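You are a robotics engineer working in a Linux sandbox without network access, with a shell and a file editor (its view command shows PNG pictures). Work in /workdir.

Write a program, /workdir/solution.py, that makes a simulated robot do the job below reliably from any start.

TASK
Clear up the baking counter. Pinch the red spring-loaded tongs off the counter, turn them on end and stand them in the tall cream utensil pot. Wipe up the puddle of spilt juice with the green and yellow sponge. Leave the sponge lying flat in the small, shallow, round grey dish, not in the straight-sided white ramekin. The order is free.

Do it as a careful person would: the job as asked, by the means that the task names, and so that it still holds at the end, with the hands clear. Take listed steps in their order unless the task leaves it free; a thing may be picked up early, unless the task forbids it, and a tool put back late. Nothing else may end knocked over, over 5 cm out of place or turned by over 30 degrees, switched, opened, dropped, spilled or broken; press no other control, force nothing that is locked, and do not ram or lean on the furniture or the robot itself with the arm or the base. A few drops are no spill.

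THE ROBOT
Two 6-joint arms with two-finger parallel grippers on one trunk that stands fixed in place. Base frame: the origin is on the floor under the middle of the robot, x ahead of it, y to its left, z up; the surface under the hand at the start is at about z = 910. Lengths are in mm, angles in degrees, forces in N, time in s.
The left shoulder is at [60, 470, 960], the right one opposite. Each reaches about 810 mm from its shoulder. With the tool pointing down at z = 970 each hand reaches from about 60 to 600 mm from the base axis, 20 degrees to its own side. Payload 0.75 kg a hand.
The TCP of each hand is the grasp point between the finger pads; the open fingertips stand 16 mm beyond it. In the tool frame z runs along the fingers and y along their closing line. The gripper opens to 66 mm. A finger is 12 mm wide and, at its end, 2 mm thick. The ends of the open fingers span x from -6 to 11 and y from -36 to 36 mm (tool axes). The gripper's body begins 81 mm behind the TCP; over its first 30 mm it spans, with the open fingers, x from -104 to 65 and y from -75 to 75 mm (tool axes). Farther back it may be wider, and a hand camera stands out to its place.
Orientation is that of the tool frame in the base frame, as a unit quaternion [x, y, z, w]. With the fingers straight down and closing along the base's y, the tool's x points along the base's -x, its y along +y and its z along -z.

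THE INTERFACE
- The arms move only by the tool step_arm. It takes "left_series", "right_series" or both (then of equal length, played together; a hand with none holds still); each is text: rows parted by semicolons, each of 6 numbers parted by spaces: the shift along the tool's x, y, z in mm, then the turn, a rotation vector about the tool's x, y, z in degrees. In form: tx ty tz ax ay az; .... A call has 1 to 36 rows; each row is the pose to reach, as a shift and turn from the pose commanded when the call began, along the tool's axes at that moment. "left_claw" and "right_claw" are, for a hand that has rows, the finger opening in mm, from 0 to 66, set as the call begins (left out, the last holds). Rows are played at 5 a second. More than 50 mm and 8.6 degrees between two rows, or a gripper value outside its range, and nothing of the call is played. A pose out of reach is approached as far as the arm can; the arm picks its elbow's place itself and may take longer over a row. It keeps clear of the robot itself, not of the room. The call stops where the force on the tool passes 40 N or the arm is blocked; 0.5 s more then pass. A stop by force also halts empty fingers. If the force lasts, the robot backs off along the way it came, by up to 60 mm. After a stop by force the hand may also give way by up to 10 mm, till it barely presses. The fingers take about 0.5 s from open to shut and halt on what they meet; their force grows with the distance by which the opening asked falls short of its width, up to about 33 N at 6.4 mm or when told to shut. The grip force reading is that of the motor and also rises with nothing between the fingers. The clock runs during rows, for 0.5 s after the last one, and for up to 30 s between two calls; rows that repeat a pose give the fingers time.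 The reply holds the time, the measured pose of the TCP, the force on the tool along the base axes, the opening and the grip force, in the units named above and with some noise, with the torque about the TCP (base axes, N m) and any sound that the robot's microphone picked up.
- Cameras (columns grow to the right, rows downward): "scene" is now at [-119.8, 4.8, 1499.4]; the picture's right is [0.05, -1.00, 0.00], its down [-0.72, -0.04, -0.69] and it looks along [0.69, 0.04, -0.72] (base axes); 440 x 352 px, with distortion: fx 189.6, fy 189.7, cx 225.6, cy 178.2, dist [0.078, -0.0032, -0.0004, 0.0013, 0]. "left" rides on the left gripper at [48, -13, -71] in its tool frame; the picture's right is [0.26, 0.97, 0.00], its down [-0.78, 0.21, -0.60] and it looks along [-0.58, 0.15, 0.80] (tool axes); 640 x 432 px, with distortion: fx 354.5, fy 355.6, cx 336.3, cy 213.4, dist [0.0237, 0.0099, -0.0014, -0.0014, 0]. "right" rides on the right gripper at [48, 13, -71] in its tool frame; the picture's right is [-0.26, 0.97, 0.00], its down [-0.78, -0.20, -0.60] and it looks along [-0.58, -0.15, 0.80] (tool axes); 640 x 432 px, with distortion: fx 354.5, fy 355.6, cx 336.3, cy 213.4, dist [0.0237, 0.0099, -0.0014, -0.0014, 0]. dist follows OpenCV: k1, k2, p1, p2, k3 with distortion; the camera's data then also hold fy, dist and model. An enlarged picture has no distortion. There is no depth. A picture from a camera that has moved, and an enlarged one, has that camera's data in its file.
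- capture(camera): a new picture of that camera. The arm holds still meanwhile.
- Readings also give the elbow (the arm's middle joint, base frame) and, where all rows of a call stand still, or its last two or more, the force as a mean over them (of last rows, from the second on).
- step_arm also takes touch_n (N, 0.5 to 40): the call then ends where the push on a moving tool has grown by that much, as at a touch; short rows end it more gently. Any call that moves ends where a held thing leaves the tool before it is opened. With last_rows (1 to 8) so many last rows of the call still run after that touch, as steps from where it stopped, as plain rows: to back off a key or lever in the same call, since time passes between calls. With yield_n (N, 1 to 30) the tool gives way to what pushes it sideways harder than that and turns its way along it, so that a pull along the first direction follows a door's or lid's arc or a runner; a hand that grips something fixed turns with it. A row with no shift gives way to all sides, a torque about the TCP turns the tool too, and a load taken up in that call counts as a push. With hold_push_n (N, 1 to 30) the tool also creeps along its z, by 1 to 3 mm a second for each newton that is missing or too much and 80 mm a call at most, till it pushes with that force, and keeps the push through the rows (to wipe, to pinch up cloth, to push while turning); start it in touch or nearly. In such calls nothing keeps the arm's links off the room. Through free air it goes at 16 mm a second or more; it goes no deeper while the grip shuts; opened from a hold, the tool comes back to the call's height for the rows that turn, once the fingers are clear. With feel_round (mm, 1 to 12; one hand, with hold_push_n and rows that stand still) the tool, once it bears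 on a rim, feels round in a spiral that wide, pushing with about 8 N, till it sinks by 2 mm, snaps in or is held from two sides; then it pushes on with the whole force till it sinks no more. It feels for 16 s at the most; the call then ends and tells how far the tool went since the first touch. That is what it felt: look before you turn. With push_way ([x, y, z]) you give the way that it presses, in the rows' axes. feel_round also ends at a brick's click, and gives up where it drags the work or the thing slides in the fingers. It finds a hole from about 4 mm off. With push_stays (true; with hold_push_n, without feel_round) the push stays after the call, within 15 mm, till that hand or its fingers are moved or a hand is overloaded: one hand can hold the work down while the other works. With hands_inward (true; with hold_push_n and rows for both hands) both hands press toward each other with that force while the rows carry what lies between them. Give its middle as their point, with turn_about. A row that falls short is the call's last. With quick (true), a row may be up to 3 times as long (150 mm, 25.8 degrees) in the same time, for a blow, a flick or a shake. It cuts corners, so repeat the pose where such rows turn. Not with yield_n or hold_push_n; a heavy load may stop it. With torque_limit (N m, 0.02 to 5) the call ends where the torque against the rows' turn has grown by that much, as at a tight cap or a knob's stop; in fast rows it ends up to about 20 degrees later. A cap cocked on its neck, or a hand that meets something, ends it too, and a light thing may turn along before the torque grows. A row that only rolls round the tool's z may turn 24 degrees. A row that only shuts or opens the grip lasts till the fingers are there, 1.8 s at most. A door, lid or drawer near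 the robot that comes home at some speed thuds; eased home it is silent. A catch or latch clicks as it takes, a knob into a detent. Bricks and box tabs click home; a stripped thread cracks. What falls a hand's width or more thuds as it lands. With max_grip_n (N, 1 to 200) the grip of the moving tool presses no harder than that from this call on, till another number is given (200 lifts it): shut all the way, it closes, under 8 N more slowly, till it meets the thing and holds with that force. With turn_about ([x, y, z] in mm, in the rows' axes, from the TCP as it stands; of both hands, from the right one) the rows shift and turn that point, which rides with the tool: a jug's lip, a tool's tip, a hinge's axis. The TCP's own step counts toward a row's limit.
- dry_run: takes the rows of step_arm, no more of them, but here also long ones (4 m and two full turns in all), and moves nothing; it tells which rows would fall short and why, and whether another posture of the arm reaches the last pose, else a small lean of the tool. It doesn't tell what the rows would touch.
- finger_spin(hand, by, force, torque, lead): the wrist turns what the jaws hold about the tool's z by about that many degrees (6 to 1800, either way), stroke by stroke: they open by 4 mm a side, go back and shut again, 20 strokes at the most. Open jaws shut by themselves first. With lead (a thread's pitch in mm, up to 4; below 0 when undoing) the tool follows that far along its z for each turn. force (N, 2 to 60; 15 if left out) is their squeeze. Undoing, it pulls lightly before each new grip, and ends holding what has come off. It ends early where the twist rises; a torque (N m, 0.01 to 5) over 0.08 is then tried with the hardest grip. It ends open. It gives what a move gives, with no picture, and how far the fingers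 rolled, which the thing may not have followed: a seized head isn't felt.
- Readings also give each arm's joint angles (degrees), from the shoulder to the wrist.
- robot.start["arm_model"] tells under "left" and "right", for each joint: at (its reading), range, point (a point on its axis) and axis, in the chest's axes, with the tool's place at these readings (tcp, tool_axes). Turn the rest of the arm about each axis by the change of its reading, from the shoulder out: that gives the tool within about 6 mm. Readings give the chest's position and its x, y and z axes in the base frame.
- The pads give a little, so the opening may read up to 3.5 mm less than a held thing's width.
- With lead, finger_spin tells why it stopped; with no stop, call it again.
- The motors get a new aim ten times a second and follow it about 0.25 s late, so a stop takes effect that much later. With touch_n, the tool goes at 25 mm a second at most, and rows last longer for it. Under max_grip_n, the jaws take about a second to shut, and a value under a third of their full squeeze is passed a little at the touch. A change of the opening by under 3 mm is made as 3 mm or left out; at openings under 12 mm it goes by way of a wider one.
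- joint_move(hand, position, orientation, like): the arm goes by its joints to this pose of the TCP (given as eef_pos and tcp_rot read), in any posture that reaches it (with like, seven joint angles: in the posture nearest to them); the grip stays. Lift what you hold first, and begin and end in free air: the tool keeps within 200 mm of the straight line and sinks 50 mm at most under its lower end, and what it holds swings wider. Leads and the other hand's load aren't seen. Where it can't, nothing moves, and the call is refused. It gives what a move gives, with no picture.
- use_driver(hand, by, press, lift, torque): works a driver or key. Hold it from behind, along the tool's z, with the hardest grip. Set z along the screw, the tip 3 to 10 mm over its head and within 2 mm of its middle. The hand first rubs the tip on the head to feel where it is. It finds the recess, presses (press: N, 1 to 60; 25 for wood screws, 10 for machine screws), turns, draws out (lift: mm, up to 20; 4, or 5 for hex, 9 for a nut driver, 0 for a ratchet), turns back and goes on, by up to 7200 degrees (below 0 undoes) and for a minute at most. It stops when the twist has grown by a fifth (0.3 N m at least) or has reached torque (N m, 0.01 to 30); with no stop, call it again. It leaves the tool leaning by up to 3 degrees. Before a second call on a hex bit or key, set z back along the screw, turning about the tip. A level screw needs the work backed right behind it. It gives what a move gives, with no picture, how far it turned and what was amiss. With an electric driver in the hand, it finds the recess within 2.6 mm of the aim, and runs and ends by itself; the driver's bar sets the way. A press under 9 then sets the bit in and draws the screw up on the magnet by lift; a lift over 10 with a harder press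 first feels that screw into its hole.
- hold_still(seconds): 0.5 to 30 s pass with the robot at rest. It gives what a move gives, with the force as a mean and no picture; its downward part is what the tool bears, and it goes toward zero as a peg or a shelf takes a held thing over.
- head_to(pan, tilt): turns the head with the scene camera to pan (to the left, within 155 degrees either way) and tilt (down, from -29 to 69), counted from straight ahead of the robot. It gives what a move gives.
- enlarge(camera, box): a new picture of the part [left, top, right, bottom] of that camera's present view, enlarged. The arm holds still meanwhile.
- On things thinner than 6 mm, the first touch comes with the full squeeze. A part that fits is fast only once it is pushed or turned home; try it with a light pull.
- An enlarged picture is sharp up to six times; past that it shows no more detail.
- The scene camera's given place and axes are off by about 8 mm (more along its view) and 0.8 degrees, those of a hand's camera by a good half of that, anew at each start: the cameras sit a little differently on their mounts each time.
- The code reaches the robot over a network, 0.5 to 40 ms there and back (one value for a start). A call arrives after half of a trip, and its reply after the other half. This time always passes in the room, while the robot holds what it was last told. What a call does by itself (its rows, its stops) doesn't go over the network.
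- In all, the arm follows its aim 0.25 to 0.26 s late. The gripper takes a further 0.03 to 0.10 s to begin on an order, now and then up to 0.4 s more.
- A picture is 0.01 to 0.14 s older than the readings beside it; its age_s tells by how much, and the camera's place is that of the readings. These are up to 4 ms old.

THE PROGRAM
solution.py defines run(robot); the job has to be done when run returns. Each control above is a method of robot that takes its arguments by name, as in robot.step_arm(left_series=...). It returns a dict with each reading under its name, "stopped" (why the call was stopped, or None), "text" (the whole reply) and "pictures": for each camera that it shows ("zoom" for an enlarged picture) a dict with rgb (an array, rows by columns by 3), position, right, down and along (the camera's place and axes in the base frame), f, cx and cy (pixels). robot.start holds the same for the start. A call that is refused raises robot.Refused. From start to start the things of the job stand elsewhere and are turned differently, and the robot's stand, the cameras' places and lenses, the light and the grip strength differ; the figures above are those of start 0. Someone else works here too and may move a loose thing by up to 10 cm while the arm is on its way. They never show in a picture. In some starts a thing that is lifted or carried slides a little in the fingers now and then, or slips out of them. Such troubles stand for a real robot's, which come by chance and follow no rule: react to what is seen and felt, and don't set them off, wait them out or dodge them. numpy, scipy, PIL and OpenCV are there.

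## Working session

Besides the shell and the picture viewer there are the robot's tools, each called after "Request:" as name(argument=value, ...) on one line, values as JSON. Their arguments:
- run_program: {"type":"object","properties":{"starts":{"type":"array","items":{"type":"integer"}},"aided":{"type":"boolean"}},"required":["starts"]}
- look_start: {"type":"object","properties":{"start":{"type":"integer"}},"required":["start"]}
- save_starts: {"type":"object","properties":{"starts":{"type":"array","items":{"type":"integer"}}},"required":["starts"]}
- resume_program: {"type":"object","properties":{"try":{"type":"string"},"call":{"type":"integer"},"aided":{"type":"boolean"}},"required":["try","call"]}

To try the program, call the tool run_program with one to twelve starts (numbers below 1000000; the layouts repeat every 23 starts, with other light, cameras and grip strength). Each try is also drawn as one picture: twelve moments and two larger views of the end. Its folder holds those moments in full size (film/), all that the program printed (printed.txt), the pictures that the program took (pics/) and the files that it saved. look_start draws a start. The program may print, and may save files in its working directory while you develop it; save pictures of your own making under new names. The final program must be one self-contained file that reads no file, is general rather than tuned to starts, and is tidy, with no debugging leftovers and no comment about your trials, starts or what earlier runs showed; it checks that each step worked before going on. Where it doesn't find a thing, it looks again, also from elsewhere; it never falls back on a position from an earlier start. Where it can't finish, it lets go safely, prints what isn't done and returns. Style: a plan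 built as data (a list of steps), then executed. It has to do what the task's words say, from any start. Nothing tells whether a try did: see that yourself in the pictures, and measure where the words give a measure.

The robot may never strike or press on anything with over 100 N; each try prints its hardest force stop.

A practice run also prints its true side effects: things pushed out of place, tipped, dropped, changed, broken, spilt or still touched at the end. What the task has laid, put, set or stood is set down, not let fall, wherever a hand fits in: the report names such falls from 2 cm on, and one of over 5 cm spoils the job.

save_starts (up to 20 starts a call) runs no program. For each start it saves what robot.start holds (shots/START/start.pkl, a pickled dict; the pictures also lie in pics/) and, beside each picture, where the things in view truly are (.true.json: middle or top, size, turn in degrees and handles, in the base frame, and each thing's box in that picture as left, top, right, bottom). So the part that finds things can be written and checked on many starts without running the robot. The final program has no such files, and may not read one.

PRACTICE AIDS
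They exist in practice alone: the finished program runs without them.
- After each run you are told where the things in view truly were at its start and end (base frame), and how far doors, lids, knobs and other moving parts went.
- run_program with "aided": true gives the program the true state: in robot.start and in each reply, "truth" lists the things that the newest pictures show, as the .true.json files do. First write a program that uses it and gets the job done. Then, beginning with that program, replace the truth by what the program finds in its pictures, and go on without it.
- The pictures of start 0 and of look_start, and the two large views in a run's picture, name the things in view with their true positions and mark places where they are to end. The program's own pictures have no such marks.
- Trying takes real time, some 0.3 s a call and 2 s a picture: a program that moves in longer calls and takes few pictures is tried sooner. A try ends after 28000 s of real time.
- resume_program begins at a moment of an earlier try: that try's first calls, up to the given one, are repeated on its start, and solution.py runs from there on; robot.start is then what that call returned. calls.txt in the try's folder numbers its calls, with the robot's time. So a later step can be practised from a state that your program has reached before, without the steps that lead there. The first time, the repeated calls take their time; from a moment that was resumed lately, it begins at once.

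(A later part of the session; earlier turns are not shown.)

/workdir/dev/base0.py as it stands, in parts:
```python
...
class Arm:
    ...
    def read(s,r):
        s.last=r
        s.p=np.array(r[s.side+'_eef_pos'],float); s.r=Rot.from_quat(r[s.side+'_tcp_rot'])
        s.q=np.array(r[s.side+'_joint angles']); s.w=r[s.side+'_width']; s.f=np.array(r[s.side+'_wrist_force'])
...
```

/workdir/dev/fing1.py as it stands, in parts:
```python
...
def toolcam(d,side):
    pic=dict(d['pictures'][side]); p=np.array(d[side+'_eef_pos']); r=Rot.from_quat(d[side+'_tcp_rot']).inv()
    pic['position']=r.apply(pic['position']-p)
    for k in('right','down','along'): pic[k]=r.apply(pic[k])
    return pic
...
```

View /workdir/view/m1.png

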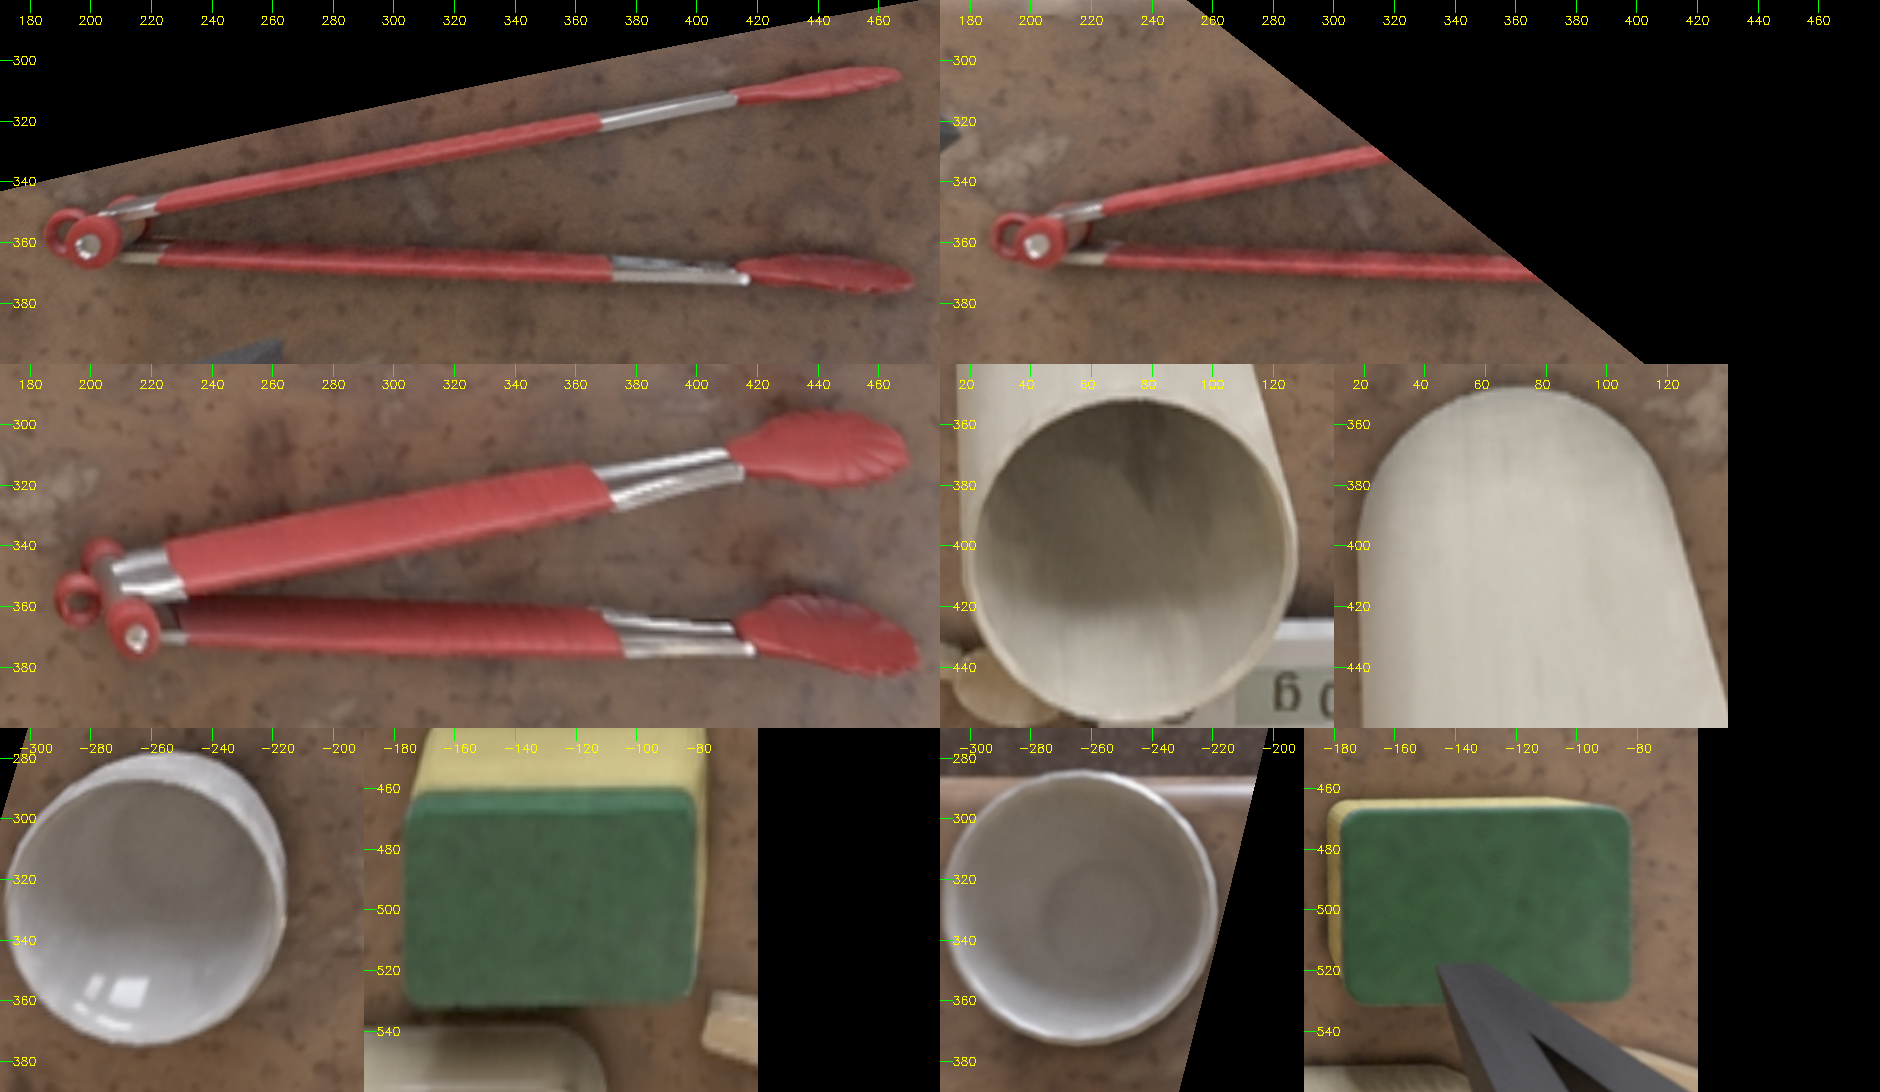

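```bash
cd /workdir; mkdir -p src; cat > src/a_head.py <<'E'
"""Clears up the baking counter: wipes up the juice, lays the sponge in the dish, stands the tongs in the pot.

The head camera maps the counter. The grain of the counter in that map tells where a hand's camera truly is, and the
fingertips in its picture tell how it sits on the gripper. All places are in the map's frame, in mm and degrees.
"""
from dataclasses import dataclass
from functools import cached_property
from itertools import product
from typing import Callable

import cv2
import numpy as np
from scipy import ndimage
from scipy.optimize import least_squares
from scipy.spatial.transform import Rotation

COUNTER = 910.0
WORK_X, WORK_Y = (170, 660), (-580, 620)
X, Y, Z = np.eye(3)


class Trouble(Exception):
    """A step did not work."""


# ---------------------------------------------------------------- geometry

def shift(x=0.0, y=0.0, z=0.0):
    pose = np.eye(4)
    pose[:3, 3] = x, y, z
    return pose


def turn(axis, degrees):
    pose = np.eye(4)
    pose[:3, :3] = cv2.Rodrigues(np.radians(degrees) * np.asarray(axis, float))[0]
    return pose


def frame(position, rotation):
    pose = shift(*position)
    pose[:3, :3] = rotation.as_matrix()
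    return pose


def inverse(pose):
    return np.linalg.inv(pose)


def carry(pose, points):
    return np.asarray(points, float) @ pose[:3, :3].T + pose[:3, 3]


def offset(start, end):
    """The shift and the turn (a rotation vector) from one pose to another, along the base axes."""
    rotation = Rotation.from_matrix(end[:3, :3] @ start[:3, :3].T)
    return np.r_[end[:3, 3] - start[:3, 3], rotation.as_rotvec(degrees=True)]


def nudged(pose, change):
    """The pose, shifted and turned about its own origin by an offset."""
    result = pose.copy()
    result[:3, :3] = cv2.Rodrigues(np.radians(change[3:]))[0] @ pose[:3, :3]
    result[:3, 3] += change[:3]
    return result


def length(vectors):
    return np.linalg.norm(vectors, axis=-1)


def on_counter(spot):
    """The frame of a thing that stands at (x, y, heading)."""
    return shift(spot[0], spot[1], COUNTER) @ turn(Z, spot[2])


def placed(spots, points):
    """A thing's points in the base frame, for each of many spots."""
    spots = np.atleast_2d(spots)
    cos, sin = np.cos(np.radians(spots[:, 2:])), np.sin(np.radians(spots[:, 2:]))
    x, y, z = points.T
    return np.stack([spots[:, :1] + cos * x - sin * y, spots[:, 1:2] + sin * x + cos * y, COUNTER + z + 0 * cos], -1)


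def grid(*axes):
    return np.stack(np.meshgrid(*axes, indexing="ij"), -1).astype(float)


def search(score, start, stages):
    """Coarse-to-fine grid search; a stage is (reach, step) for each parameter. Gives the best and its score."""
    best = np.asarray(start, float)
    for stage in stages:
        trials = best + grid(*[np.arange(-reach, reach + step / 2, step) for reach, step in stage]).reshape(-1, len(best))
        scores = np.concatenate([score(part) for part in np.array_split(trials, len(trials) // 4000 + 1)])
        best = trials[scores.argmax()]
    return best, scores.max()


def ramp(values, low, high):
    return np.clip((values - low) / (high - low), 0, 1)


def ring(radius, height, count=40):
    angles = np.linspace(0, 2 * np.pi, count, endpoint=False)
    return np.c_[radius * np.cos(angles), radius * np.sin(angles), np.full(count, height)]


def slab(long, wide, heights, corner):
    """Points round a box with rounded upright edges."""
    rims = np.vstack([ring(corner, height, 16) @ turn(Z, 11.25)[:3, :3] for height in heights])
    return rims + np.sign(rims) * [long / 2 - corner, wide / 2 - corner, 0]
E
cat > src/b_vision.py <<'E'


# ---------------------------------------------------------------- pictures

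class View:
    """A picture as a pinhole camera takes it, with its colours measured against that of the counter."""

    def __init__(self, picture):
        axes = np.column_stack([picture[name] for name in ("right", "down", "along")])
        self.pose = frame(picture["position"], Rotation.from_matrix(axes))
        self.lens = np.array([[picture["f"], 0, picture["cx"]],
                              [0, picture.get("fy", picture["f"]), picture["cy"]], [0, 0, 1.0]])
        self.rgb = np.ascontiguousarray(picture["rgb"], np.float32)
        self.seen = np.ones(self.rgb.shape[:2], np.float32)
        if "dist" in picture:
            bend = np.asarray(picture["dist"], float)
            self.rgb, self.seen = cv2.undistort(self.rgb, self.lens, bend), cv2.undistort(self.seen, self.lens, bend)
        self.white = None

    @property
    def eye(self):
        return self.pose[:3, 3]

    def pixels(self, points):
        local = (points - self.eye) @ self.pose[:3, :3]
        depth = local[..., 2:]
        pixels = local[..., :2] / np.maximum(depth, 1) * np.diag(self.lens)[:2] + self.lens[:2, 2]
        return np.where(depth > 1, np.clip(pixels, -9999, 9999), -9999).astype(np.float32)

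    def rays(self, pixels):
        local = (np.asarray(pixels, float) - self.lens[:2, 2]) / np.diag(self.lens)[:2]
        return local @ self.pose[:3, :2].T + self.pose[:3, 2]

    def on_level(self, pixels, height):
        """Where the pixels' rays meet the level that high over the counter."""
        rays = self.rays(pixels)
        return self.eye + rays * (COUNTER + height - self.eye[2]) / np.minimum(rays[..., 2:], -1e-3)

    def sample(self, layer, points):
        """A layer of the picture at a two-dimensional array of points; zero outside the picture."""
        return cv2.remap(layer, self.pixels(points), None, cv2.INTER_LINEAR)

    def shows(self, points):
        return self.sample(self.seen, points) > 0.99

    def hide(self, points, spare=4):
        """Takes the silhouette of a convex body out of what the picture shows."""
        pixels = self.pixels(points)
        pixels = pixels[pixels[:, 0] > -9999].astype(np.int32)
        if len(pixels):
            hull = cv2.convexHull(pixels)
            cv2.fillConvexPoly(self.seen, hull, 0)
            cv2.polylines(self.seen, [hull], True, 0, 2 * spare)

    def balance(self, points, otherwise=None):
        """Takes the colour at these points of the counter as the picture's reference."""
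        colours = self.sample(self.rgb, points)[self.shows(points)]
        self.white = np.median(colours, 0) if len(colours) > 30 or otherwise is None else otherwise

    @cached_property
    def tones(self):
        """Redness, yellowness and brightness, all zero on the bare counter."""
        logs = np.log((cv2.GaussianBlur(self.rgb, (0, 0), 0.7) + 4) / (self.white + 4)).astype(np.float32)
        return logs[..., 0] - logs[..., 1], logs[..., 1] - logs[..., 2], logs.mean(2)

    @cached_property
    def red(self):
        redness, yellowness, _ = self.tones
        return np.minimum(ramp(redness, 0.15, 0.4), ramp(redness - yellowness, 0.25, 0.55)) * self.seen

    @cached_property
    def spongy(self):
        redness, yellowness, _ = self.tones
        return np.minimum(ramp(-redness, 0.04, 0.22), ramp(yellowness - redness, 0.22, 0.48))

    @cached_property
    def grey(self):
        redness, yellowness, brightness = self.tones
        return (-redness - yellowness) / 0.25 * ramp(brightness, -0.6, -0.2) * (1 - self.spongy)

    @cached_property
    def cream(self):
        redness, _, brightness = self.tones
        return (np.maximum(brightness, 0) / 0.9 - redness / 0.4) * (1 - self.spongy)


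def stitched(views):
    """One view from several enlarged pictures that a camera took from the same place."""
    focus = max(view.lens[0, 0] for view in views)
    corners = np.vstack([(np.array([[0, 0], view.seen.shape[::-1]]) - view.lens[:2, 2]) * focus / view.lens[0, 0]
                         for view in views])
    low, size = corners.min(0), np.ptp(corners, axis=0).astype(int)
    whole = View(dict(zip(("right", "down", "along"), views[0].pose[:3, :3].T), position=views[0].eye, f=focus,
                      cx=-low[0], cy=-low[1], rgb=np.zeros((size[1], size[0], 3))))
    whole.seen[:] = 0
    for view in views:
        warp = whole.lens @ inverse(view.lens)
        part = cv2.warpPerspective(view.seen, warp, tuple(size)) > 0.99
        whole.rgb[part] = cv2.warpPerspective(view.rgb, warp, tuple(size), flags=cv2.INTER_CUBIC)[part].clip(0)
        whole.seen[part] = 1
    return whole


class CounterMap:
    """The grain of the counter, seen from above at a millimetre a cell."""

    cells = grid(np.arange(*WORK_X), np.arange(*WORK_Y), [COUNTER])[:, :, 0]

    def __init__(self, view):
        self.grain, self.bare = self.grain_in(view, self.cells)

    @staticmethod
    def grain_in(view, cells):
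        redness, yellowness, brightness = (cv2.blur(view.sample(tone, cells), (3, 3)) for tone in view.tones)
        shown = view.shows(cells)
        bare = (abs(redness) < 0.17) & (abs(yellowness) < 0.2) & (brightness > -0.8) & (brightness < 0.55)
        bare = cv2.morphologyEx(bare.astype(np.uint8), cv2.MORPH_CLOSE, np.ones((5, 5), np.uint8)) & shown
        bare = cv2.erode(bare, np.ones((7, 7), np.uint8)).astype(np.float32)
        shade = np.log(view.sample(view.rgb, cells).sum(2) + 12) * bare
        fine, coarse = (cv2.GaussianBlur(shade, (0, 0), blur) / (cv2.GaussianBlur(bare, (0, 0), blur) + 1e-4)
                        for blur in (1.2, 7))
        return np.clip(fine - coarse, -0.15, 0.15) * bare, bare

    def bare_points(self):
        return self.cells[::10, ::10][self.bare[::10, ::10] > 0][None]

    def matches(self, view, half, reach):
        """Pairs of counter points: where the view puts a patch of grain, and where the map has it."""
        grain, bare = self.grain_in(view, self.cells)
        full = cv2.blur(bare, (2 * half, 2 * half))[half:-half:half, half:-half:half] > 0.65
        pairs = []
        for row, column in (np.argwhere(full) + 1) * half:
            top, left = max(row - half - reach, 0), max(column - half - reach, 0)
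            window = self.grain[top:row + half + reach, left:column + half + reach]
            patch = grain[row - half:row + half, column - half:column + half]
            fit = cv2.matchTemplate(window, patch, cv2.TM_CCOEFF_NORMED)
            i, j = np.unravel_index(fit.argmax(), fit.shape)
            if fit[i, j] > 0.4 and 0 < i < fit.shape[0] - 1 and 0 < j < fit.shape[1] - 1:
                peak = [(a - c) / (2 * (a - 2 * b + c) - 1e-9) for a, b, c in (fit[i - 1:i + 2, j], fit[i, j - 1:j + 2])]
                moved = np.array([top + i + half - row, left + j + half - column]) + peak
                pairs.append([self.cells[row, column], self.cells[row, column] + [*moved, 0]])
        return np.array(pairs).reshape(-1, 2, 3)

    def locate(self, view):
        """Corrects the view's pose by the grain that it shows. Tells whether that worked."""
        given, change = view.pose, np.zeros(6)
        for half, reach in ((22, 40), (16, 12), (14, 5)):
            pairs = self.matches(view, half, reach)
            if len(pairs) >= 8:
                flat = np.ascontiguousarray(pairs[..., :2].swapaxes(0, 1))
                pairs = pairs[cv2.estimateAffine2D(*flat, ransacReprojThreshold=4)[1].ravel() > 0]
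            if len(pairs) < 8:
                view.pose = given
                return False
            pixels = view.pixels(pairs[:, 0])

            def misfit(trial):
                view.pose = nudged(given, trial)
                return np.r_[(view.on_level(pixels, 0) - pairs[:, 1])[:, :2].ravel(), trial / [8, 8, 8, 2, 2, 2]]

            change = least_squares(misfit, change, loss="soft_l1").x
            errors = length(misfit(change)[:-6].reshape(-1, 2))
        if np.sum(errors < 1.5) < 14 or length(change[:3]) > 50 or length(change[3:]) > 12:
            view.pose = given
        return view.pose is not given


# ---------------------------------------------------------------- finding things

SPONGE_LONG, SPONGE_WIDE, SPONGE_HIGH = 95.0, 64.0, 32.0
POT_RADIUS, POT_HIGH = 55.0, 130.0
DISH_RADIUS, DISH_HIGH = 45.0, 31.0
TONGS_LONG, TONGS_HIGH = 264.0, 30.0

SPONGE_BODY = slab(SPONGE_LONG, SPONGE_WIDE, (2, SPONGE_HIGH), 7)
POT_BODY = np.vstack([ring(POT_RADIUS - 3, 2), ring(POT_RADIUS, POT_HIGH)])
DISH_BODY = np.vstack([ring(24, 0), ring(38, 13), ring(DISH_RADIUS, DISH_HIGH)])


def outline(view, body, spot, count=72):
    """Points along the silhouette of a convex body and level normals that point out of it, in the body's frame."""
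    eye = carry(inverse(on_counter(spot)), view.eye)
    shadow = (eye + (body - eye) * eye[2] / np.maximum(eye[2] - body[:, 2:], 5))[:, :2].astype(np.float32)
    order = cv2.convexHull(shadow, returnPoints=False).ravel()
    order = np.r_[order, order[0]]
    sides = np.diff(shadow[order], axis=0)
    run = np.r_[0, np.cumsum(length(np.diff(body[order], axis=0)))]
    at = (np.arange(count) + 0.5) * run[-1] / count
    points = np.column_stack([np.interp(at, run, values) for values in body[order].T])
    along = sides[np.searchsorted(run, at) - 1]
    return points, np.c_[along[:, 1], -along[:, 0], np.zeros(count)] / length(along)[:, None]


def contrast(view, layer, points, normals, width):
    """Scores spots by how much stronger the layer is just inside an outline than just outside it."""
    def score(spots):
        inner, outer = placed(spots, points - width * normals), placed(spots, points + width * normals)
        step = np.clip(view.sample(layer, inner) - view.sample(layer, outer), -1, 1)
        return np.mean(step * view.shows(inner) * view.shows(outer), 1)
    return score


def snap(view, layer, body, spot, reach):
    """Fits a body's outline to the nearest edges of a layer. Gives the spot and the share of the outline that fits."""
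    points, normals = outline(view, body, spot)
    steps = np.linspace(-reach, reach, 33)
    probes = carry(on_counter(spot), points[:, None] + steps[:, None] * normals[:, None])
    fall = -ndimage.gaussian_filter1d(view.sample(layer, probes), 1.5, axis=1, order=1, mode="nearest")
    strongest = np.maximum(fall - 0.5 * fall.max(1, keepdims=True), 0)
    found = view.shows(probes).all(1) & (fall.max(1) * 32 / reach > 0.3)
    if found.sum() < 10:
        return spot, 0.0
    edges = (strongest @ steps)[found] / strongest.sum(1)[found]
    points, normals = points[found], normals[found]
    lever = np.radians(points[:, 0] * normals[:, 1] - points[:, 1] * normals[:, 0])
    effect = np.c_[normals[:, :2], lever, np.ones(len(lever))]
    fit = least_squares(lambda x: np.r_[effect @ x - edges, x * [0.1, 0.1, 0.1, 1]], np.zeros(4), loss="soft_l1",
                        f_scale=0.5)
    share = np.sum(abs(fit.fun[:-4]) < 2) / len(found)
    return np.r_[carry(on_counter(spot), [*fit.x[:2], 0])[:2], spot[2] + fit.x[2]], share


def fit_body(view, layer, body, seeds, spread, headings):
    """The spot near one of the seeds where a body's silhouette shows best, and the share of it that shows."""
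    coarse = [search(contrast(view, layer, *outline(view, body, seed, 40), 5), seed, [[(spread, 5), (spread, 5), headings]])
              for seed in seeds]
    fits = []
    for spot, _ in sorted(coarse, key=lambda found: -found[1])[:3]:
        for reach in (8, 5, 4):
            spot, share = snap(view, layer, body, spot, reach)
        fits.append((spot, share))
    return max(fits, key=lambda found: found[1], default=(None, 0.0))


def blobs(view, layer, height, least, join=1):
    """The patches of a layer over the work area, as points on a level; largest first."""
    cells = grid(np.arange(WORK_X[0] - 60, WORK_X[1], 2), np.arange(*WORK_Y, 2), [COUNTER + height])[:, :, 0]
    mask = (view.sample(layer, cells) > 0.5) & view.shows(cells)
    labels, count = ndimage.label(cv2.dilate(mask.astype(np.uint8), np.ones((join, join), np.uint8)))
    areas = 4 * np.bincount(labels[mask], minlength=count + 1)
    return [cells[mask & (labels == label)][:, :2] for label in np.argsort(-areas)[:6] if areas[label] >= least]


def round_seeds(view, height):
    seeds = grid(np.arange(WORK_X[0] + 70, WORK_X[1], 60), np.arange(WORK_Y[0] + 50, WORK_Y[1], 60), [0]).reshape(-1, 3)
    return seeds[view.shows(placed(seeds, np.array([[0, 0, height]])))[:, 0]]


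def find_pot(view):
    spot, share = fit_body(view, view.cream, POT_BODY, round_seeds(view, POT_HIGH / 2), 30, (0, 1))
    return spot if share > 0.45 else None


def find_dish(view):
    spot, share = fit_body(view, view.grey, DISH_BODY, round_seeds(view, DISH_HIGH), 30, (0, 1))
    return spot if share > 0.55 else None


def find_sponge(view):
    seeds = [(*points.mean(0), heading) for points in blobs(view, view.spongy, SPONGE_HIGH, 1200)
             for heading in range(0, 180, 45)]
    spot, share = fit_body(view, view.spongy, SPONGE_BODY, seeds, 35, (22.5, 7.5))
    return spot if share > 0.35 else None


def tongs_arms(places, heights):
    """Points on both arms of the open tongs; their frame has its origin at the hinge and its x toward the tips."""
    return np.array([[s, side * (5.5 + 0.108 * s), z] for s in places for side in (-1, 1) for z in heights])


TONGS_RED = np.vstack([tongs_arms(np.r_[22:164:10, 214:262:7], (9, 15, 21)), ring(7, 29, 6), ring(6, 15, 6) - 13 * X])
TONGS_NOT_RED = np.vstack([tongs_arms([171, 180, 192, 202, 270, 276], (15,)), [[s, 0, 15] for s in range(150, 250, 20)]])


def find_tongs(view):
    red = cv2.GaussianBlur(view.red, (0, 0), 1.0)

    def score(spots):
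        return view.sample(red, placed(spots, TONGS_RED)).mean(1) - 0.4 * view.sample(red, placed(spots, TONGS_NOT_RED)).mean(1)

    fits = []
    for points in blobs(view, red, TONGS_HIGH / 2, 300, join=30):
        middle = points.mean(0)
        axis = np.linalg.svd(points - middle, full_matrices=False)[2][0]
        for way in (axis, -axis):
            heading = np.degrees(np.arctan2(way[1], way[0]))

            def about_middle(trials):
                angles = np.radians(heading + trials[:, 2])
                ways = np.c_[np.cos(angles), np.sin(angles)]
                return np.c_[middle + ways * trials[:, :1] + ways[:, ::-1] * [-1, 1] * trials[:, 1:2], np.degrees(angles)]

            best, fit = search(lambda trials: score(about_middle(trials)), [-125, 0, 0],
                               [[(80, 8), (24, 3), (12, 1.5)], [(8, 1), (3, 0.75), (1.5, 0.3)]])
            fits.append((about_middle(best[None])[0], fit))
    spot, fit = max(fits, key=lambda found: found[1], default=(None, 0.0))
    if fit < 0.3:
        return None
    shown = view.shows(placed(spot, TONGS_RED)).mean()
    return spot if fit > 0.55 * shown else None
E
cat > dev/tdet.py <<'E'
import sys,pickle,time,json,glob
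exec(open('src/a_head.py').read()+open('src/b_vision.py').read())
np.set_printoptions(suppress=True,linewidth=200,precision=1)
def scene(run):
    D=pickle.load(open(run+'/log.pkl','rb'))
    v=stitched([View(e['pic']) for e in D['log'] if e['tag']=='map'])
    v.balance(grid(np.arange(300,550,10),np.arange(-400,400,10),[COUNTER])[:,:,0]); return v,D
if __name__=='__main__':
  for s in range(12):
    v,D=scene(f'runs/007_start{s}')
    T={t['name']:t for t in D['start']['truth']}
    out=[]
    for n,f in (('utensil pot',find_pot),('soap dish',find_dish),('sponge',find_sponge),('tongs',find_tongs)):
        t=time.time(); r=f(v); t=time.time()-t
        if r is None: out.append(n+' NONE'); continue
        c=np.array(T[n]['centre'][:2])
        if n=='tongs': out.append(f"tongs {carry(inverse(on_counter(r)),[*c,910])[:2]} {(r[2]-T[n]['yaw']+180)%360-180:.1f} {t:.1f}s")
        else: out.append(f"{n[-6:]} {r[:2]-c} {r[2]:.0f} {t:.1f}s")
    print(s,*out)
  v,D=scene('runs/005_start0'); cm=CounterMap(v); print(find_sponge(v),find_tongs(v))
  for e in D['log']:
    if e['kind'] in('left','right'):
        h=View(e['pic']); P=frame(e['p'],Rotation.from_quat(e['r']))
        for sd in(-1,1): h.hide(carry(P,[[x,sd*(e['w']/2+y),z] for x,y,z in[(-6,-4,20),(13,-4,20),(13,6,20),(-6,6,20),(-28,0,-50),(34,0,-50),(34,24,-50),(-28,24,-50)]]),10)
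        h.balance(cm.bare_points(),v.white); p0=h.pose; t=time.time(); ok=cm.locate(h); t=time.time()-t
        print(e['kind'],e['p'],ok,offset(p0,h.pose),'%.1fs'%t,h.white,find_sponge(h),find_tongs(h))
E
python3 dev/tdet.py
```

```text
0 il pot [-4.7 -5.5] 15 0.2s p dish [ -2.2 -12.8] 1 0.2s sponge [-2.3 -9.5] 91 0.1s tongs [132.7   6.5] -0.1 0.2s
1 il pot [-10.9  -8.4] -2 0.2s p dish [-16.2  -6.4] 1 0.2s sponge [-13.2  -7.8] 89 0.2s tongs [121.6  16.2] -0.5 0.1s
2 il pot [ 6.  -0.6] 3 0.2s p dish [ 2.  -6.9] 1 0.2s sponge [ 4.8 -2.5] 3 0.1s tongs [122.6  20.9] 0.3 0.2s
3 il pot [-0.8 -7.9] 7 0.2s p dish [-2.9 -6.1] -2 0.2s sponge [-3.  -7.5] 88 0.1s tongs [120.2   8.6] -0.7 0.1s
4 il pot [-10.6   5.2] -1 0.2s p dish [-10.7   8.6] 2 0.2s sponge [-11.7   7. ] 90 0.1s tongs [123.1  21.8] -0.1 0.2s
5 il pot [14.7 10.3] -5 0.2s p dish [11.5  7.5] 2 0.2s sponge [12.7  9. ] 91 0.1s tongs [122.4  32.9] 0.3 0.1s
6 il pot [-17.5  -2.5] 14 0.2s p dish [-10.2  -0.9] 2 0.2s sponge [-15.3  -1.3] 86 0.1s tongs [114.5  14. ] 0.9 0.1s
7 il pot [-12.9   0.3] -17 0.2s p dish [-15.5   6.5] -1 0.2s sponge [-14.8   2.5] 92 0.1s tongs [131.   25.2] -0.8 0.2s
8 il pot [-13.9  -6.7] 12 0.2s p dish [-9.9 -6.2] 0 0.2s sponge [-11.6  -5.9] -2 0.1s tongs [112.    6.1] 0.7 0.1s
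9 il pot [14.7  8. ] 15 0.2s p dish [16.4  2.4] 1 0.2s sponge [15.9  5.9] 94 0.1s tongs [146.2  18. ] 0.2 0.1s
10 il pot [-8.2  4.6] 5 0.2s p dish [-14.6   5.5] -3 0.2s sponge [-10.5   4. ] 4 0.1s tongs [130.    7.3] -0.1 0.1s
11 il pot [-2.6 -1.9] 1 0.2s p dish [-3.4 -1.1] 3 0.2s sponge [-3.8 -1.1] -1 0.1s tongs [127.7  17.3] -0.4 0.1s
[ 497.8 -129.5   90.7] [355.7 207.8  93.9]
right [ 300.5 -469.9 1158.4] True [  2.5 -14.8   8.   -1.7  -0.2  -0.1] 0.6s [87.1 61.8 44.3] None None
right [ 396.7 -299.  1150.4] True [  1.1 -11.    1.8  -0.9  -0.9   0.3] 0.6s [86.9 62.4 45.3] None None
right [ 397.2 -201.3 1098.5] True [-2.5 -8.3 -2.5 -0.9 -1.4  0.3] 0.6s [90.3 65.6 47.8] None None
right [ 399.6 -199.8 1099.4] True [ 3.2 -9.5 -0.4  0.1 -0.   0.7] 0.8s [102.6  79.2  59.6] [ 503.1 -125.3   94.1] None
right [ 457.3 -152.8 1088.4] True [ 3.5 -6.9 -1.3  0.1  0.1  0.6] 0.8s [105.8  81.1  60.9] [ 500.4 -127.9   91.3] None
right [ 459.7 -152.7 1009.8] True [ 1.8 -9.5 -1.8  0.1  0.   0.7] 0.6s [97.8 74.8 54.8] [ 499.9 -127.9   91.2] None
right [ 458.7 -153.7  970.4] True [ 1.  -9.2 -2.3 -0.  -0.2  0.8] 0.6s [97.7 74.  57.5] [ 494.8 -126.7   89.8] None
right [ 458.8 -153.7  970.4] False [0. 0. 0. 0. 0. 0.] 0.2s [86.2 63.9 49.3] [ 495.5 -116.4   89.5] None
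right [ 459.  -153.6  970.4] False [0. 0. 0. 0. 0. 0.] 0.2s [28.  25.  23.1] None None
right [ 457.1 -154.5 1087.8] True [ 3.5 -7.4 -1.6  0.1  0.1  0.6] 0.8s [103.4  79.5  59.7] [ 500.3 -127.8   91.4] None
right [ 359.3 -232.1 1098.2] True [-6.3 -7.6 -3.  -1.7 -1.6  0.6] 0.6s [85.  62.  46.3] None None
right [ 260.4 -432.8 1166.6] True [  0.4 -13.4   7.5  -1.5  -0.5  -0.2] 0.6s [89.6 64.6 46.6] None None
left [ 300.5  470.2 1158. ] True [-12.2   1.8  -4.6  -1.3  -1.1  -3.7] 0.6s [80.2 59.5 47. ] None [354.5 202.   93.9]
left [ 339.3  342.8 1099.5] True [-9.7 -2.4  0.7 -1.5 -0.4 -3.4] 0.6s [79.5 58.4 44.7] None [355.3 205.7  94. ]
left [ 339.8  340.7 1100. ] True [-12.3  -6.7  -5.4  -0.7  -1.5  -2.9] 0.7s [85.4 63.6 49.2] None [357.4 208.5  94.6]
left [ 343.7  301.5 1033.7] True [-12.2  -7.1  -4.2  -0.7  -1.5  -2.9] 0.6s [83.1 62.2 48.9] None [356.5 207.1  93.8]
left [343.  299.3 983.5] True [-11.   -7.2  -3.   -0.6  -1.2  -3. ] 0.5s [81.3 61.9 48.4] None [357.7 205.6  94.9]
left [ 339.2  300.7 1147.8] True [-11.2  -5.7  -5.8  -0.9  -1.2  -3. ] 0.7s [85.7 63.7 48.3] None [356.7 206.4  93.6]
left [ 398.4   91.9 1226.1] False [0. 0. 0. 0. 0. 0.] 0.2s [90.  65.4 48.4] None None
left [ 397.5   91.9 1213.4] False [0. 0. 0. 0. 0. 0.] 0.2s [90.  65.4 48.4] None None
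```

```bash
cd /workdir; cat > src/c_arm.py <<'E'


# ---------------------------------------------------------------- arms

OPEN = 66.0
TIP_X, TIP_Z = 3.0, 16.5
DOWN = turn(Y, 180)

# Balls (x, y, z, radius) that cover the gripper, in tool axes.
FINGER_BALLS = np.array([[x, side * y, z, radius] for side in (-1, 1) for x, y, z, radius in
                         ((3, 35, 11, 6), (3, 38, -6, 11), (-8, 43, -28, 13), (14, 43, -28, 13),
                          (-14, 46, -54, 15), (20, 46, -54, 15))])
BODY_BALLS = np.array([[0, y, -87, 24] for y in (-56, -28, 0, 28, 56)] +
                      [[52, y, -79, 15] for y in (-13, 13)] +
                      [[x, y, z, 22] for x, z in ((-92, -118), (-62, -122)) for y in (-8, 8)] +
                      [[-8, 0, -120, 35], [0, 0, -160, 42], [0, 0, -200, 36]])

# The edges round the end of a finger, as the hand's camera sees them: (x, z) on the finger's inner face.
NEAR_FINGER_EDGE = np.array([[24.2, -25.5], [8.7, 16.9], [-1.9, 17.1], [-4.3, -11.1]])
FAR_FINGER_EDGE = np.array([[16.2, -15.2], [8.5, 16.9], [-1.7, 16.9], [-7.2, -9.4]])


def gaps(poses, balls, obstacles):
    """The least gap between the balls at each pose and upright cylinders (x, y, radius, height over the counter)."""
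    poses, obstacles = np.reshape(poses, (-1, 4, 4)), np.reshape(obstacles, (-1, 4))
    centres = (balls[:, :3] @ poses[:, :3, :3].swapaxes(1, 2) + poses[:, None, :3, 3])[:, :, None]
    beside = length(centres[..., :2] - obstacles[:, :2]) - obstacles[:, 2]
    above = centres[..., 2] - COUNTER - obstacles[:, 3]
    distance = np.hypot(np.maximum(beside, 0), np.maximum(above, 0)) + np.minimum(np.maximum(beside, above), 0)
    return (distance - balls[:, 3:]).min((1, 2), initial=999)


class Linkage:
    """The kinematics of an arm, with the elbow up and the wrist bent forward."""

    def __init__(self, model, chest):
        points = np.array(model["point"]) + chest
        self.shoulder, elbow, wrist = points[[1, 3, 5]]
        self.upper, self.fore = length(elbow - self.shoulder), length(wrist - elbow)
        self.hand = length(np.array(model["tcp"]) + chest - wrist)
        self.limits = np.array(model["range"])[[0, 1, 3, 4, 5, 6]]
        self.zero = np.zeros(6)
        self.zero[1:3] = (self.joints(frame(np.array(model["tcp"]) + chest, Rotation.identity()) @ self.axes(model))[1:3]
                          - np.array(model["at"])[[1, 3]])
        self.limits[2, 0], self.limits[4, 0] = 25, 10

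    @staticmethod
    def axes(model):
        return frame((0, 0, 0), Rotation.from_matrix(np.array(model["tool_axes"]).T))

    def joints(self, pose):
        reach = pose[:3, 3] - self.hand * pose[:3, 2] - self.shoulder
        span = length(reach)
        bend = np.arccos(np.clip((span ** 2 - self.upper ** 2 - self.fore ** 2) / (2 * self.upper * self.fore), -1, 1))
        lean = np.arctan2(length(reach[:2]), reach[2]) - np.arctan2(self.fore * np.sin(bend), self.upper + self.fore * np.cos(bend))
        swing, lean, bend = np.degrees([np.arctan2(reach[1], reach[0]), lean, bend])
        wrist = (turn(Z, swing) @ turn(Y, lean + bend))[:3, :3].T @ pose[:3, :3]
        angles = np.arctan2(wrist[1, 2], wrist[0, 2]), np.arccos(np.clip(wrist[2, 2], -1, 1)), np.arctan2(wrist[2, 1], -wrist[2, 0])
        return np.r_[swing, lean, bend, np.degrees(angles)] - self.zero

    def pose(self, joints):
        swing, lean, bend, roll, pitch, spin = joints + self.zero
        return (shift(*self.shoulder) @ turn(Z, swing) @ turn(Y, lean) @ shift(z=self.upper) @ turn(Y, bend)
                @ shift(z=self.fore) @ turn(Z, roll) @ turn(Y, pitch) @ shift(z=self.hand) @ turn(Z, spin))

    def leeway(self, poses):
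        """By how many degrees these poses keep off the joints' ends, the stretched arm and the straight wrist."""
        joints = np.array([self.joints(pose) for pose in poses])
        return min((joints - self.limits[:, 0]).min(), (self.limits[:, 1] - joints).min())

    def sweep(self, start, end):
        """Poses along the way on which all joints turn evenly from one pose to another."""
        first, last = self.joints(start), self.joints(end)
        count = int(abs(last - first).max() / 6) + 2
        return [self.pose(joints) for joints in np.linspace(first, last, count)[1:-1]] + [end]


class Hand:
    """One arm with its gripper and camera. Poses are true ones, in the map's frame, unless they are called read."""

    def __init__(self, robot, side):
        self.robot, self.side = robot, side
        self.linkage = Linkage(robot.start["arm_model"][side], np.array(robot.start["chest position"]))
        self.take(robot.start)
        self.aim = self.read
        self.error = np.zeros(6)
        self.mount = inverse(self.read) @ View(robot.start["pictures"][side]).pose
        self.mount_known = False
        self.white = None
        self.home = self.read

    def take(self, reply):
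        self.read = frame(reply[f"{self.side}_eef_pos"], Rotation.from_quat(reply[f"{self.side}_tcp_rot"]))
        self.width = reply[f"{self.side}_width"]
        self.force = np.array(reply.get(f"{self.side}_mean force", reply[f"{self.side}_wrist_force"]))

    @property
    def pose(self):
        return nudged(self.read, self.error)

    def play(self, aims, claw=None, **options):
        """Commands read poses, a row each. Tells whether all rows were played."""
        for first in range(0, len(aims), 36):
            part, back = aims[first:first + 36], inverse(self.aim)
            rows = ";".join(" ".join(f"{value:.2f}" for value in offset(np.eye(4), back @ aim)) for aim in part)
            jaws = {} if claw is None else {f"{self.side}_claw": claw}
            reply = self.robot.step_arm(**{f"{self.side}_series": rows}, **jaws, **options)
            self.take(reply)
            note("play", self.side, len(part), options, "claw", claw, "->", self.pose[:3, 3], "lag", offset(self.read, part[-1]), "f", self.force, "w", self.width, reply["stopped"])
            lag = offset(self.read, part[-1])
            if reply["stopped"] or "short" in reply["text"] or length(lag[:3]) > 30 or length(lag[3:]) > 8:
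                self.aim = self.nearest_on([self.aim] + part)
                return False
            self.aim = part[-1]
        return True

    def nearest_on(self, aims):
        """The pose on a commanded way that is nearest to where the hand has got."""
        way = [nudged(start, offset(start, end) * share) for start, end in zip(aims, aims[1:])
               for share in np.linspace(0, 1, 9)]
        return min(way, key=lambda aim: length(offset(aim, self.read) * [1, 1, 1, 3, 3, 3]))

    def rows_through(self, aims, speed, rest):
        """Rows through these read poses that start and end gently and go at this many mm a second at most."""
        aims = [self.aim] + aims
        legs = [offset(start, end) for start, end in zip(aims, aims[1:])]
        times = np.cumsum([0] + [max(length(leg[:3]) * 5 / speed, length(leg[3:]) * 250 / speed / 7.5, 1e-6) for leg in legs])
        count = int(np.ceil(times[-1])) + (times[-1] > 2)
        paces = np.ones(count)
        paces[[0, -1]] = 0.5
        rows = []
        for time in np.cumsum(paces) / paces.sum() * times[-1]:
            leg = min(np.searchsorted(times, time), len(legs)) - 1
            rows.append(nudged(aims[leg], legs[leg] * (time - times[leg]) / (times[leg + 1] - times[leg])))
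        return rows + rows[-1:] * rest

    def move(self, *poses, speed=200, rest=0, **options):
        """Goes through the poses in straight lines."""
        return self.play(self.rows_through([nudged(pose, -self.error) for pose in poses], speed, rest), **options)

    def edge(self, pose, speed=60, rest=1, **options):
        """A short move that keeps the lead which the command has over the hand."""
        return self.play(self.rows_through([nudged(self.aim, offset(self.pose, pose))], speed, rest), **options)

    def settle(self, pose, within=(2.0, 2.0, 2.0), tries=4):
        """Takes out what friction has left of the way, down to so many mm along the pose's axes."""
        for _ in range(tries):
            left = offset(self.pose, pose)
            if np.all(abs(left[:3] @ pose[:3, :3]) < within) and length(left[3:]) < 2:
                return True
            if not self.edge(pose):
                break
        return False

    def jaws(self, opening, rows=3, **options):
        self.play([self.aim] * rows, claw=opening, **options)

    def look(self, counter, hidden=()):
        """A picture from the hand's camera; the grain of the counter in it corrects the hand's pose."""
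        view = View(self.robot.capture(camera=self.side)["pictures"][self.side])
        if not self.mount_known and self.width > OPEN - 2:
            self.find_mount(view)
        view.pose = self.pose @ self.mount
        for side in (-1, 1):
            finger = [[x, side * (self.width / 2 + y), z] for x, y, z in
                      (*product((-3, 10), (0, 3), (18,)), *product((-24, 30), (0, 22), (-48,)))]
            view.hide(carry(self.pose, finger), 4 if self.mount_known else 30)
        for body in hidden:
            view.hide(carry(self.pose, body), 8)
        view.balance(counter.bare_points(), self.white)
        self.white = view.white
        view.located = counter.locate(view)
        if view.located:
            self.error = offset(self.read, view.pose @ inverse(self.mount))
        note("look", self.side, view.located, "error", self.error, "at", self.pose[:3, 3])
        return view

    def find_mount(self, view):
        """Finds how the camera sits on the gripper from where the ends of the open fingers show in its picture."""
        view.pose = self.mount
        near = np.sign(self.mount[1, 3])
        points, normals = [], []
        for side, edge in ((near, NEAR_FINGER_EDGE), (-near, FAR_FINGER_EDGE)):
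            corners = np.insert(edge, 1, side * OPEN / 2, axis=1)
            pixels = view.pixels(corners)
            for k in range(3):
                across = (pixels[k + 1] - pixels[k])[::-1] * [1, -1]
                across *= np.sign(across @ (pixels[k] + pixels[k + 1] - pixels[0] - pixels[3])) / length(across)
                points.append(np.linspace(corners[k], corners[k + 1], 14)[1:-1])
                normals.append(np.tile(across, (12, 1)))
        points, normals = np.vstack(points), np.vstack(normals).astype(np.float32)
        shade = np.log(cv2.GaussianBlur(view.rgb[..., 0], (0, 0), 0.8) + 8)

        def score(shifts, width):
            pixels = view.pixels(points - shifts[:, None])
            outer, inner = (cv2.remap(shade, pixels + way * normals, None, cv2.INTER_LINEAR) for way in (width, -width))
            return np.tanh((outer - inner) / 0.5).mean(1)

        rough, _ = search(lambda shifts: score(shifts, 3.5), np.zeros(3), [[(15, 1)] * 3])
        best, fit = search(lambda shifts: score(shifts, 1.2), rough, [[(3, 0.3)] * 3])
        note("mount", best, round(float(fit), 2))
        if fit > 0.25:
            self.mount, self.mount_known = shift(*best) @ self.mount, True
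E
cat > dev/tmount.py <<'E'
import sys,pickle,time,json,glob
np=None
def note(*a): print(*a,end=' | ')
exec(open('src/a_head.py').read()+open('src/b_vision.py').read()+open('src/c_arm.py').read())
np.set_printoptions(suppress=True,linewidth=200,precision=1)
class R: pass
tips=pickle.load(open('dev/tips.pkl','rb'))
for s in range(0,40):
    r=R(); r.start=pickle.load(open(f'shots/{s}/start.pkl','rb'))
    for side in('left','right'):
        h=Hand(r,side); v=View(r.start['pictures'][side]); t=time.time(); h.find_mount(v)
        if s in(0,4): print(h.linkage.joints(h.read),r.start[side+'_joint angles'],h.linkage.zero,offset(h.read,h.linkage.pose(h.linkage.joints(h.read))),time.time()-t)
    if s%2:print()
E
python3 dev/tmount.py
```

```text
mount [-0.  -2.   3.2] 0.56 | [  0.1 -19.3  90.9   0.  108.8   0.1] [-0.1, -19.3, 0.0, 90.8, 0.0, 108.9, -0.1] [  0.   11.2 -11.2   0.    0.    0. ] [-0.  0.  0.  0.  0. -0.] 0.16028070449829102
mount [-1.6 -1.7  5.9] 0.66 | [ -0.  -19.3  90.8   0.1 108.9   0.1] [0.0, -19.3, 0.0, 90.7, 0.1, 108.9, 0.0] [  0.   11.2 -11.2   0.    0.    0. ] [ 0.  0.  0.  0.  0. -0.] 0.14544057846069336
mount [-0.  -1.  -4.2] 0.63 | mount [-0.6  7.7  3.9] 0.5 | 
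mount [-1.3  0.7  3.3] 0.65 | mount [-3.   3.3  5. ] 0.68 | mount [-0.3  4.3  5.5] 0.62 | mount [ 6.2 -2.  -3.4] 0.45 | 
mount [-0.6 -2.3  0.6] 0.64 | [  0.1 -19.3  90.9  -0.1 108.8   0.2] [-0.1, -19.3, 0.0, 90.9, 0.1, 108.9, -0.2] [  0.   11.2 -11.2   0.    0.    0. ] [-0.  0.  0.  0.  0.  0.] 0.1387026309967041
mount [ 3.3 -0.  -2.3] 0.59 | [ 36.5  -1.2  57.4  -0.1 124.3  36.5] [36.6, -1.2, 0.0, 57.4, -0.1, 124.3, 36.5] [  0.   11.2 -11.2   0.    0.    0. ] [ 0.  0.  0. -0.  0. -0.] 0.1443500518798828
mount [ 3.7  3.  -7.7] 0.69 | mount [ 4.   0.3 -7.1] 0.67 | 
mount [ 0.7  3.  -6.7] 0.7 | mount [-1.   1.  -4.9] 0.63 | mount [ 1.  -2.3  4.2] 0.6 | mount [-7.   3.7  2.4] 0.56 | 
mount [ 5.   1.3 -4.7] 0.68 | mount [-6.3  1.7  2.4] 0.68 | mount [-7.  2.  7.] 0.66 | mount [-1.7 -1.3  6.4] 0.64 | 
mount [ 5.3 -1.6 -1.7] 0.52 | mount [11.  -4.3 -5. ] 0.57 | mount [-5.4 -1.3  8.8] 0.61 | mount [ 5.9  2.3 -4. ] 0.59 | 
mount [1.  3.3 1.3] 0.64 | mount [-1.7  0.4  1. ] 0.71 | mount [ 0.3  3.7 -2.6] 0.65 | mount [ 2.7 -1.  -1.4] 0.73 | 
mount [-9.3 -1.7  2. ] 0.67 | mount [ 0.3 -1.3 -2.7] 0.71 | mount [3.3 3.  0.9] 0.61 | mount [ 1.6 -1.   3. ] 0.58 | 
mount [ 7.   0.7 -3.1] 0.62 | mount [ 1.4  0.7 -2.7] 0.63 | mount [6.3 2.  0.3] 0.66 | mount [ 4.4 -0.7 -4.4] 0.65 | 
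mount [-0.3 -4.3 -3.7] 0.65 | mount [-0.3  0.3 -5.7] 0.64 | mount [-1.7  5.   4.7] 0.7 | mount [ 6.   1.  -3.5] 0.63 | 
mount [0.7 0.7 4. ] 0.65 | mount [ 1.4 -0.3 -2.5] 0.62 | mount [ 2.7  3.  -7.1] 0.67 | mount [-6.3  3.7  0.7] 0.58 | 
mount [-0.7  0.7  1.3] 0.6 | mount [ 4.7 -2.  -4.4] 0.62 | mount [-5.3 -0.3  4.3] 0.64 | mount [-4.3  4.   1.9] 0.67 | 
mount [-0.7 -3.7 -0.9] 0.62 | mount [ 1.7 -2.7  2. ] 0.63 | mount [ 2.7 -1.3 -4. ] 0.66 | mount [-2.7  6.   4.9] 0.59 | 
mount [-0.   2.7 -0.3] 0.62 | mount [ 0.7 -2.3 -2.7] 0.51 | mount [ 1.3  2.  -1.6] 0.64 | mount [ 1.7 -0.7 -4.1] 0.63 | 
mount [ 2.   1.7 -0.5] 0.62 | mount [ 2.3 -1.3 -2.9] 0.69 | mount [-5.   4.7  2.7] 0.68 | mount [7.  5.3 1.1] 0.53 | 
mount [ 0.6 -6.6  1.7] 0.6 | mount [ 4.3  1.7 -2.7] 0.59 | mount [ 3.7  1.  -5.4] 0.68 | mount [-1.3  1.   1.9] 0.69 | 
mount [-2.3  1.7  3. ] 0.67 | mount [-3.7  3.7  1.7] 0.65 | mount [-1.   0.3 -4. ] 0.58 | mount [-7.3 -6.3  9. ] 0.57 | 
mount [-5.6 -0.  -3. ] 0.59 | mount [ 4.   1.6 -3.4] 0.62 | mount [-2.3 -2.   5.9] 0.68 | mount [-1.6  0.7  1.6] 0.68 | 
mount [-1.4  1.7  6.7] 0.61 | mount [ 9.   5.7 -8. ] 0.6 | mount [ 2.6 -3.  -3. ] 0.6 | mount [-4.3 -6.   0.1] 0.68 | 
mount [-2.7 -4.3 12.3] 0.58 | mount [-1.7 -2.3  4.7] 0.68 | mount [ 2.3 -1.  -6.9] 0.7 | mount [ 0.3 -2.7 -9.5] 0.64 | 
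```

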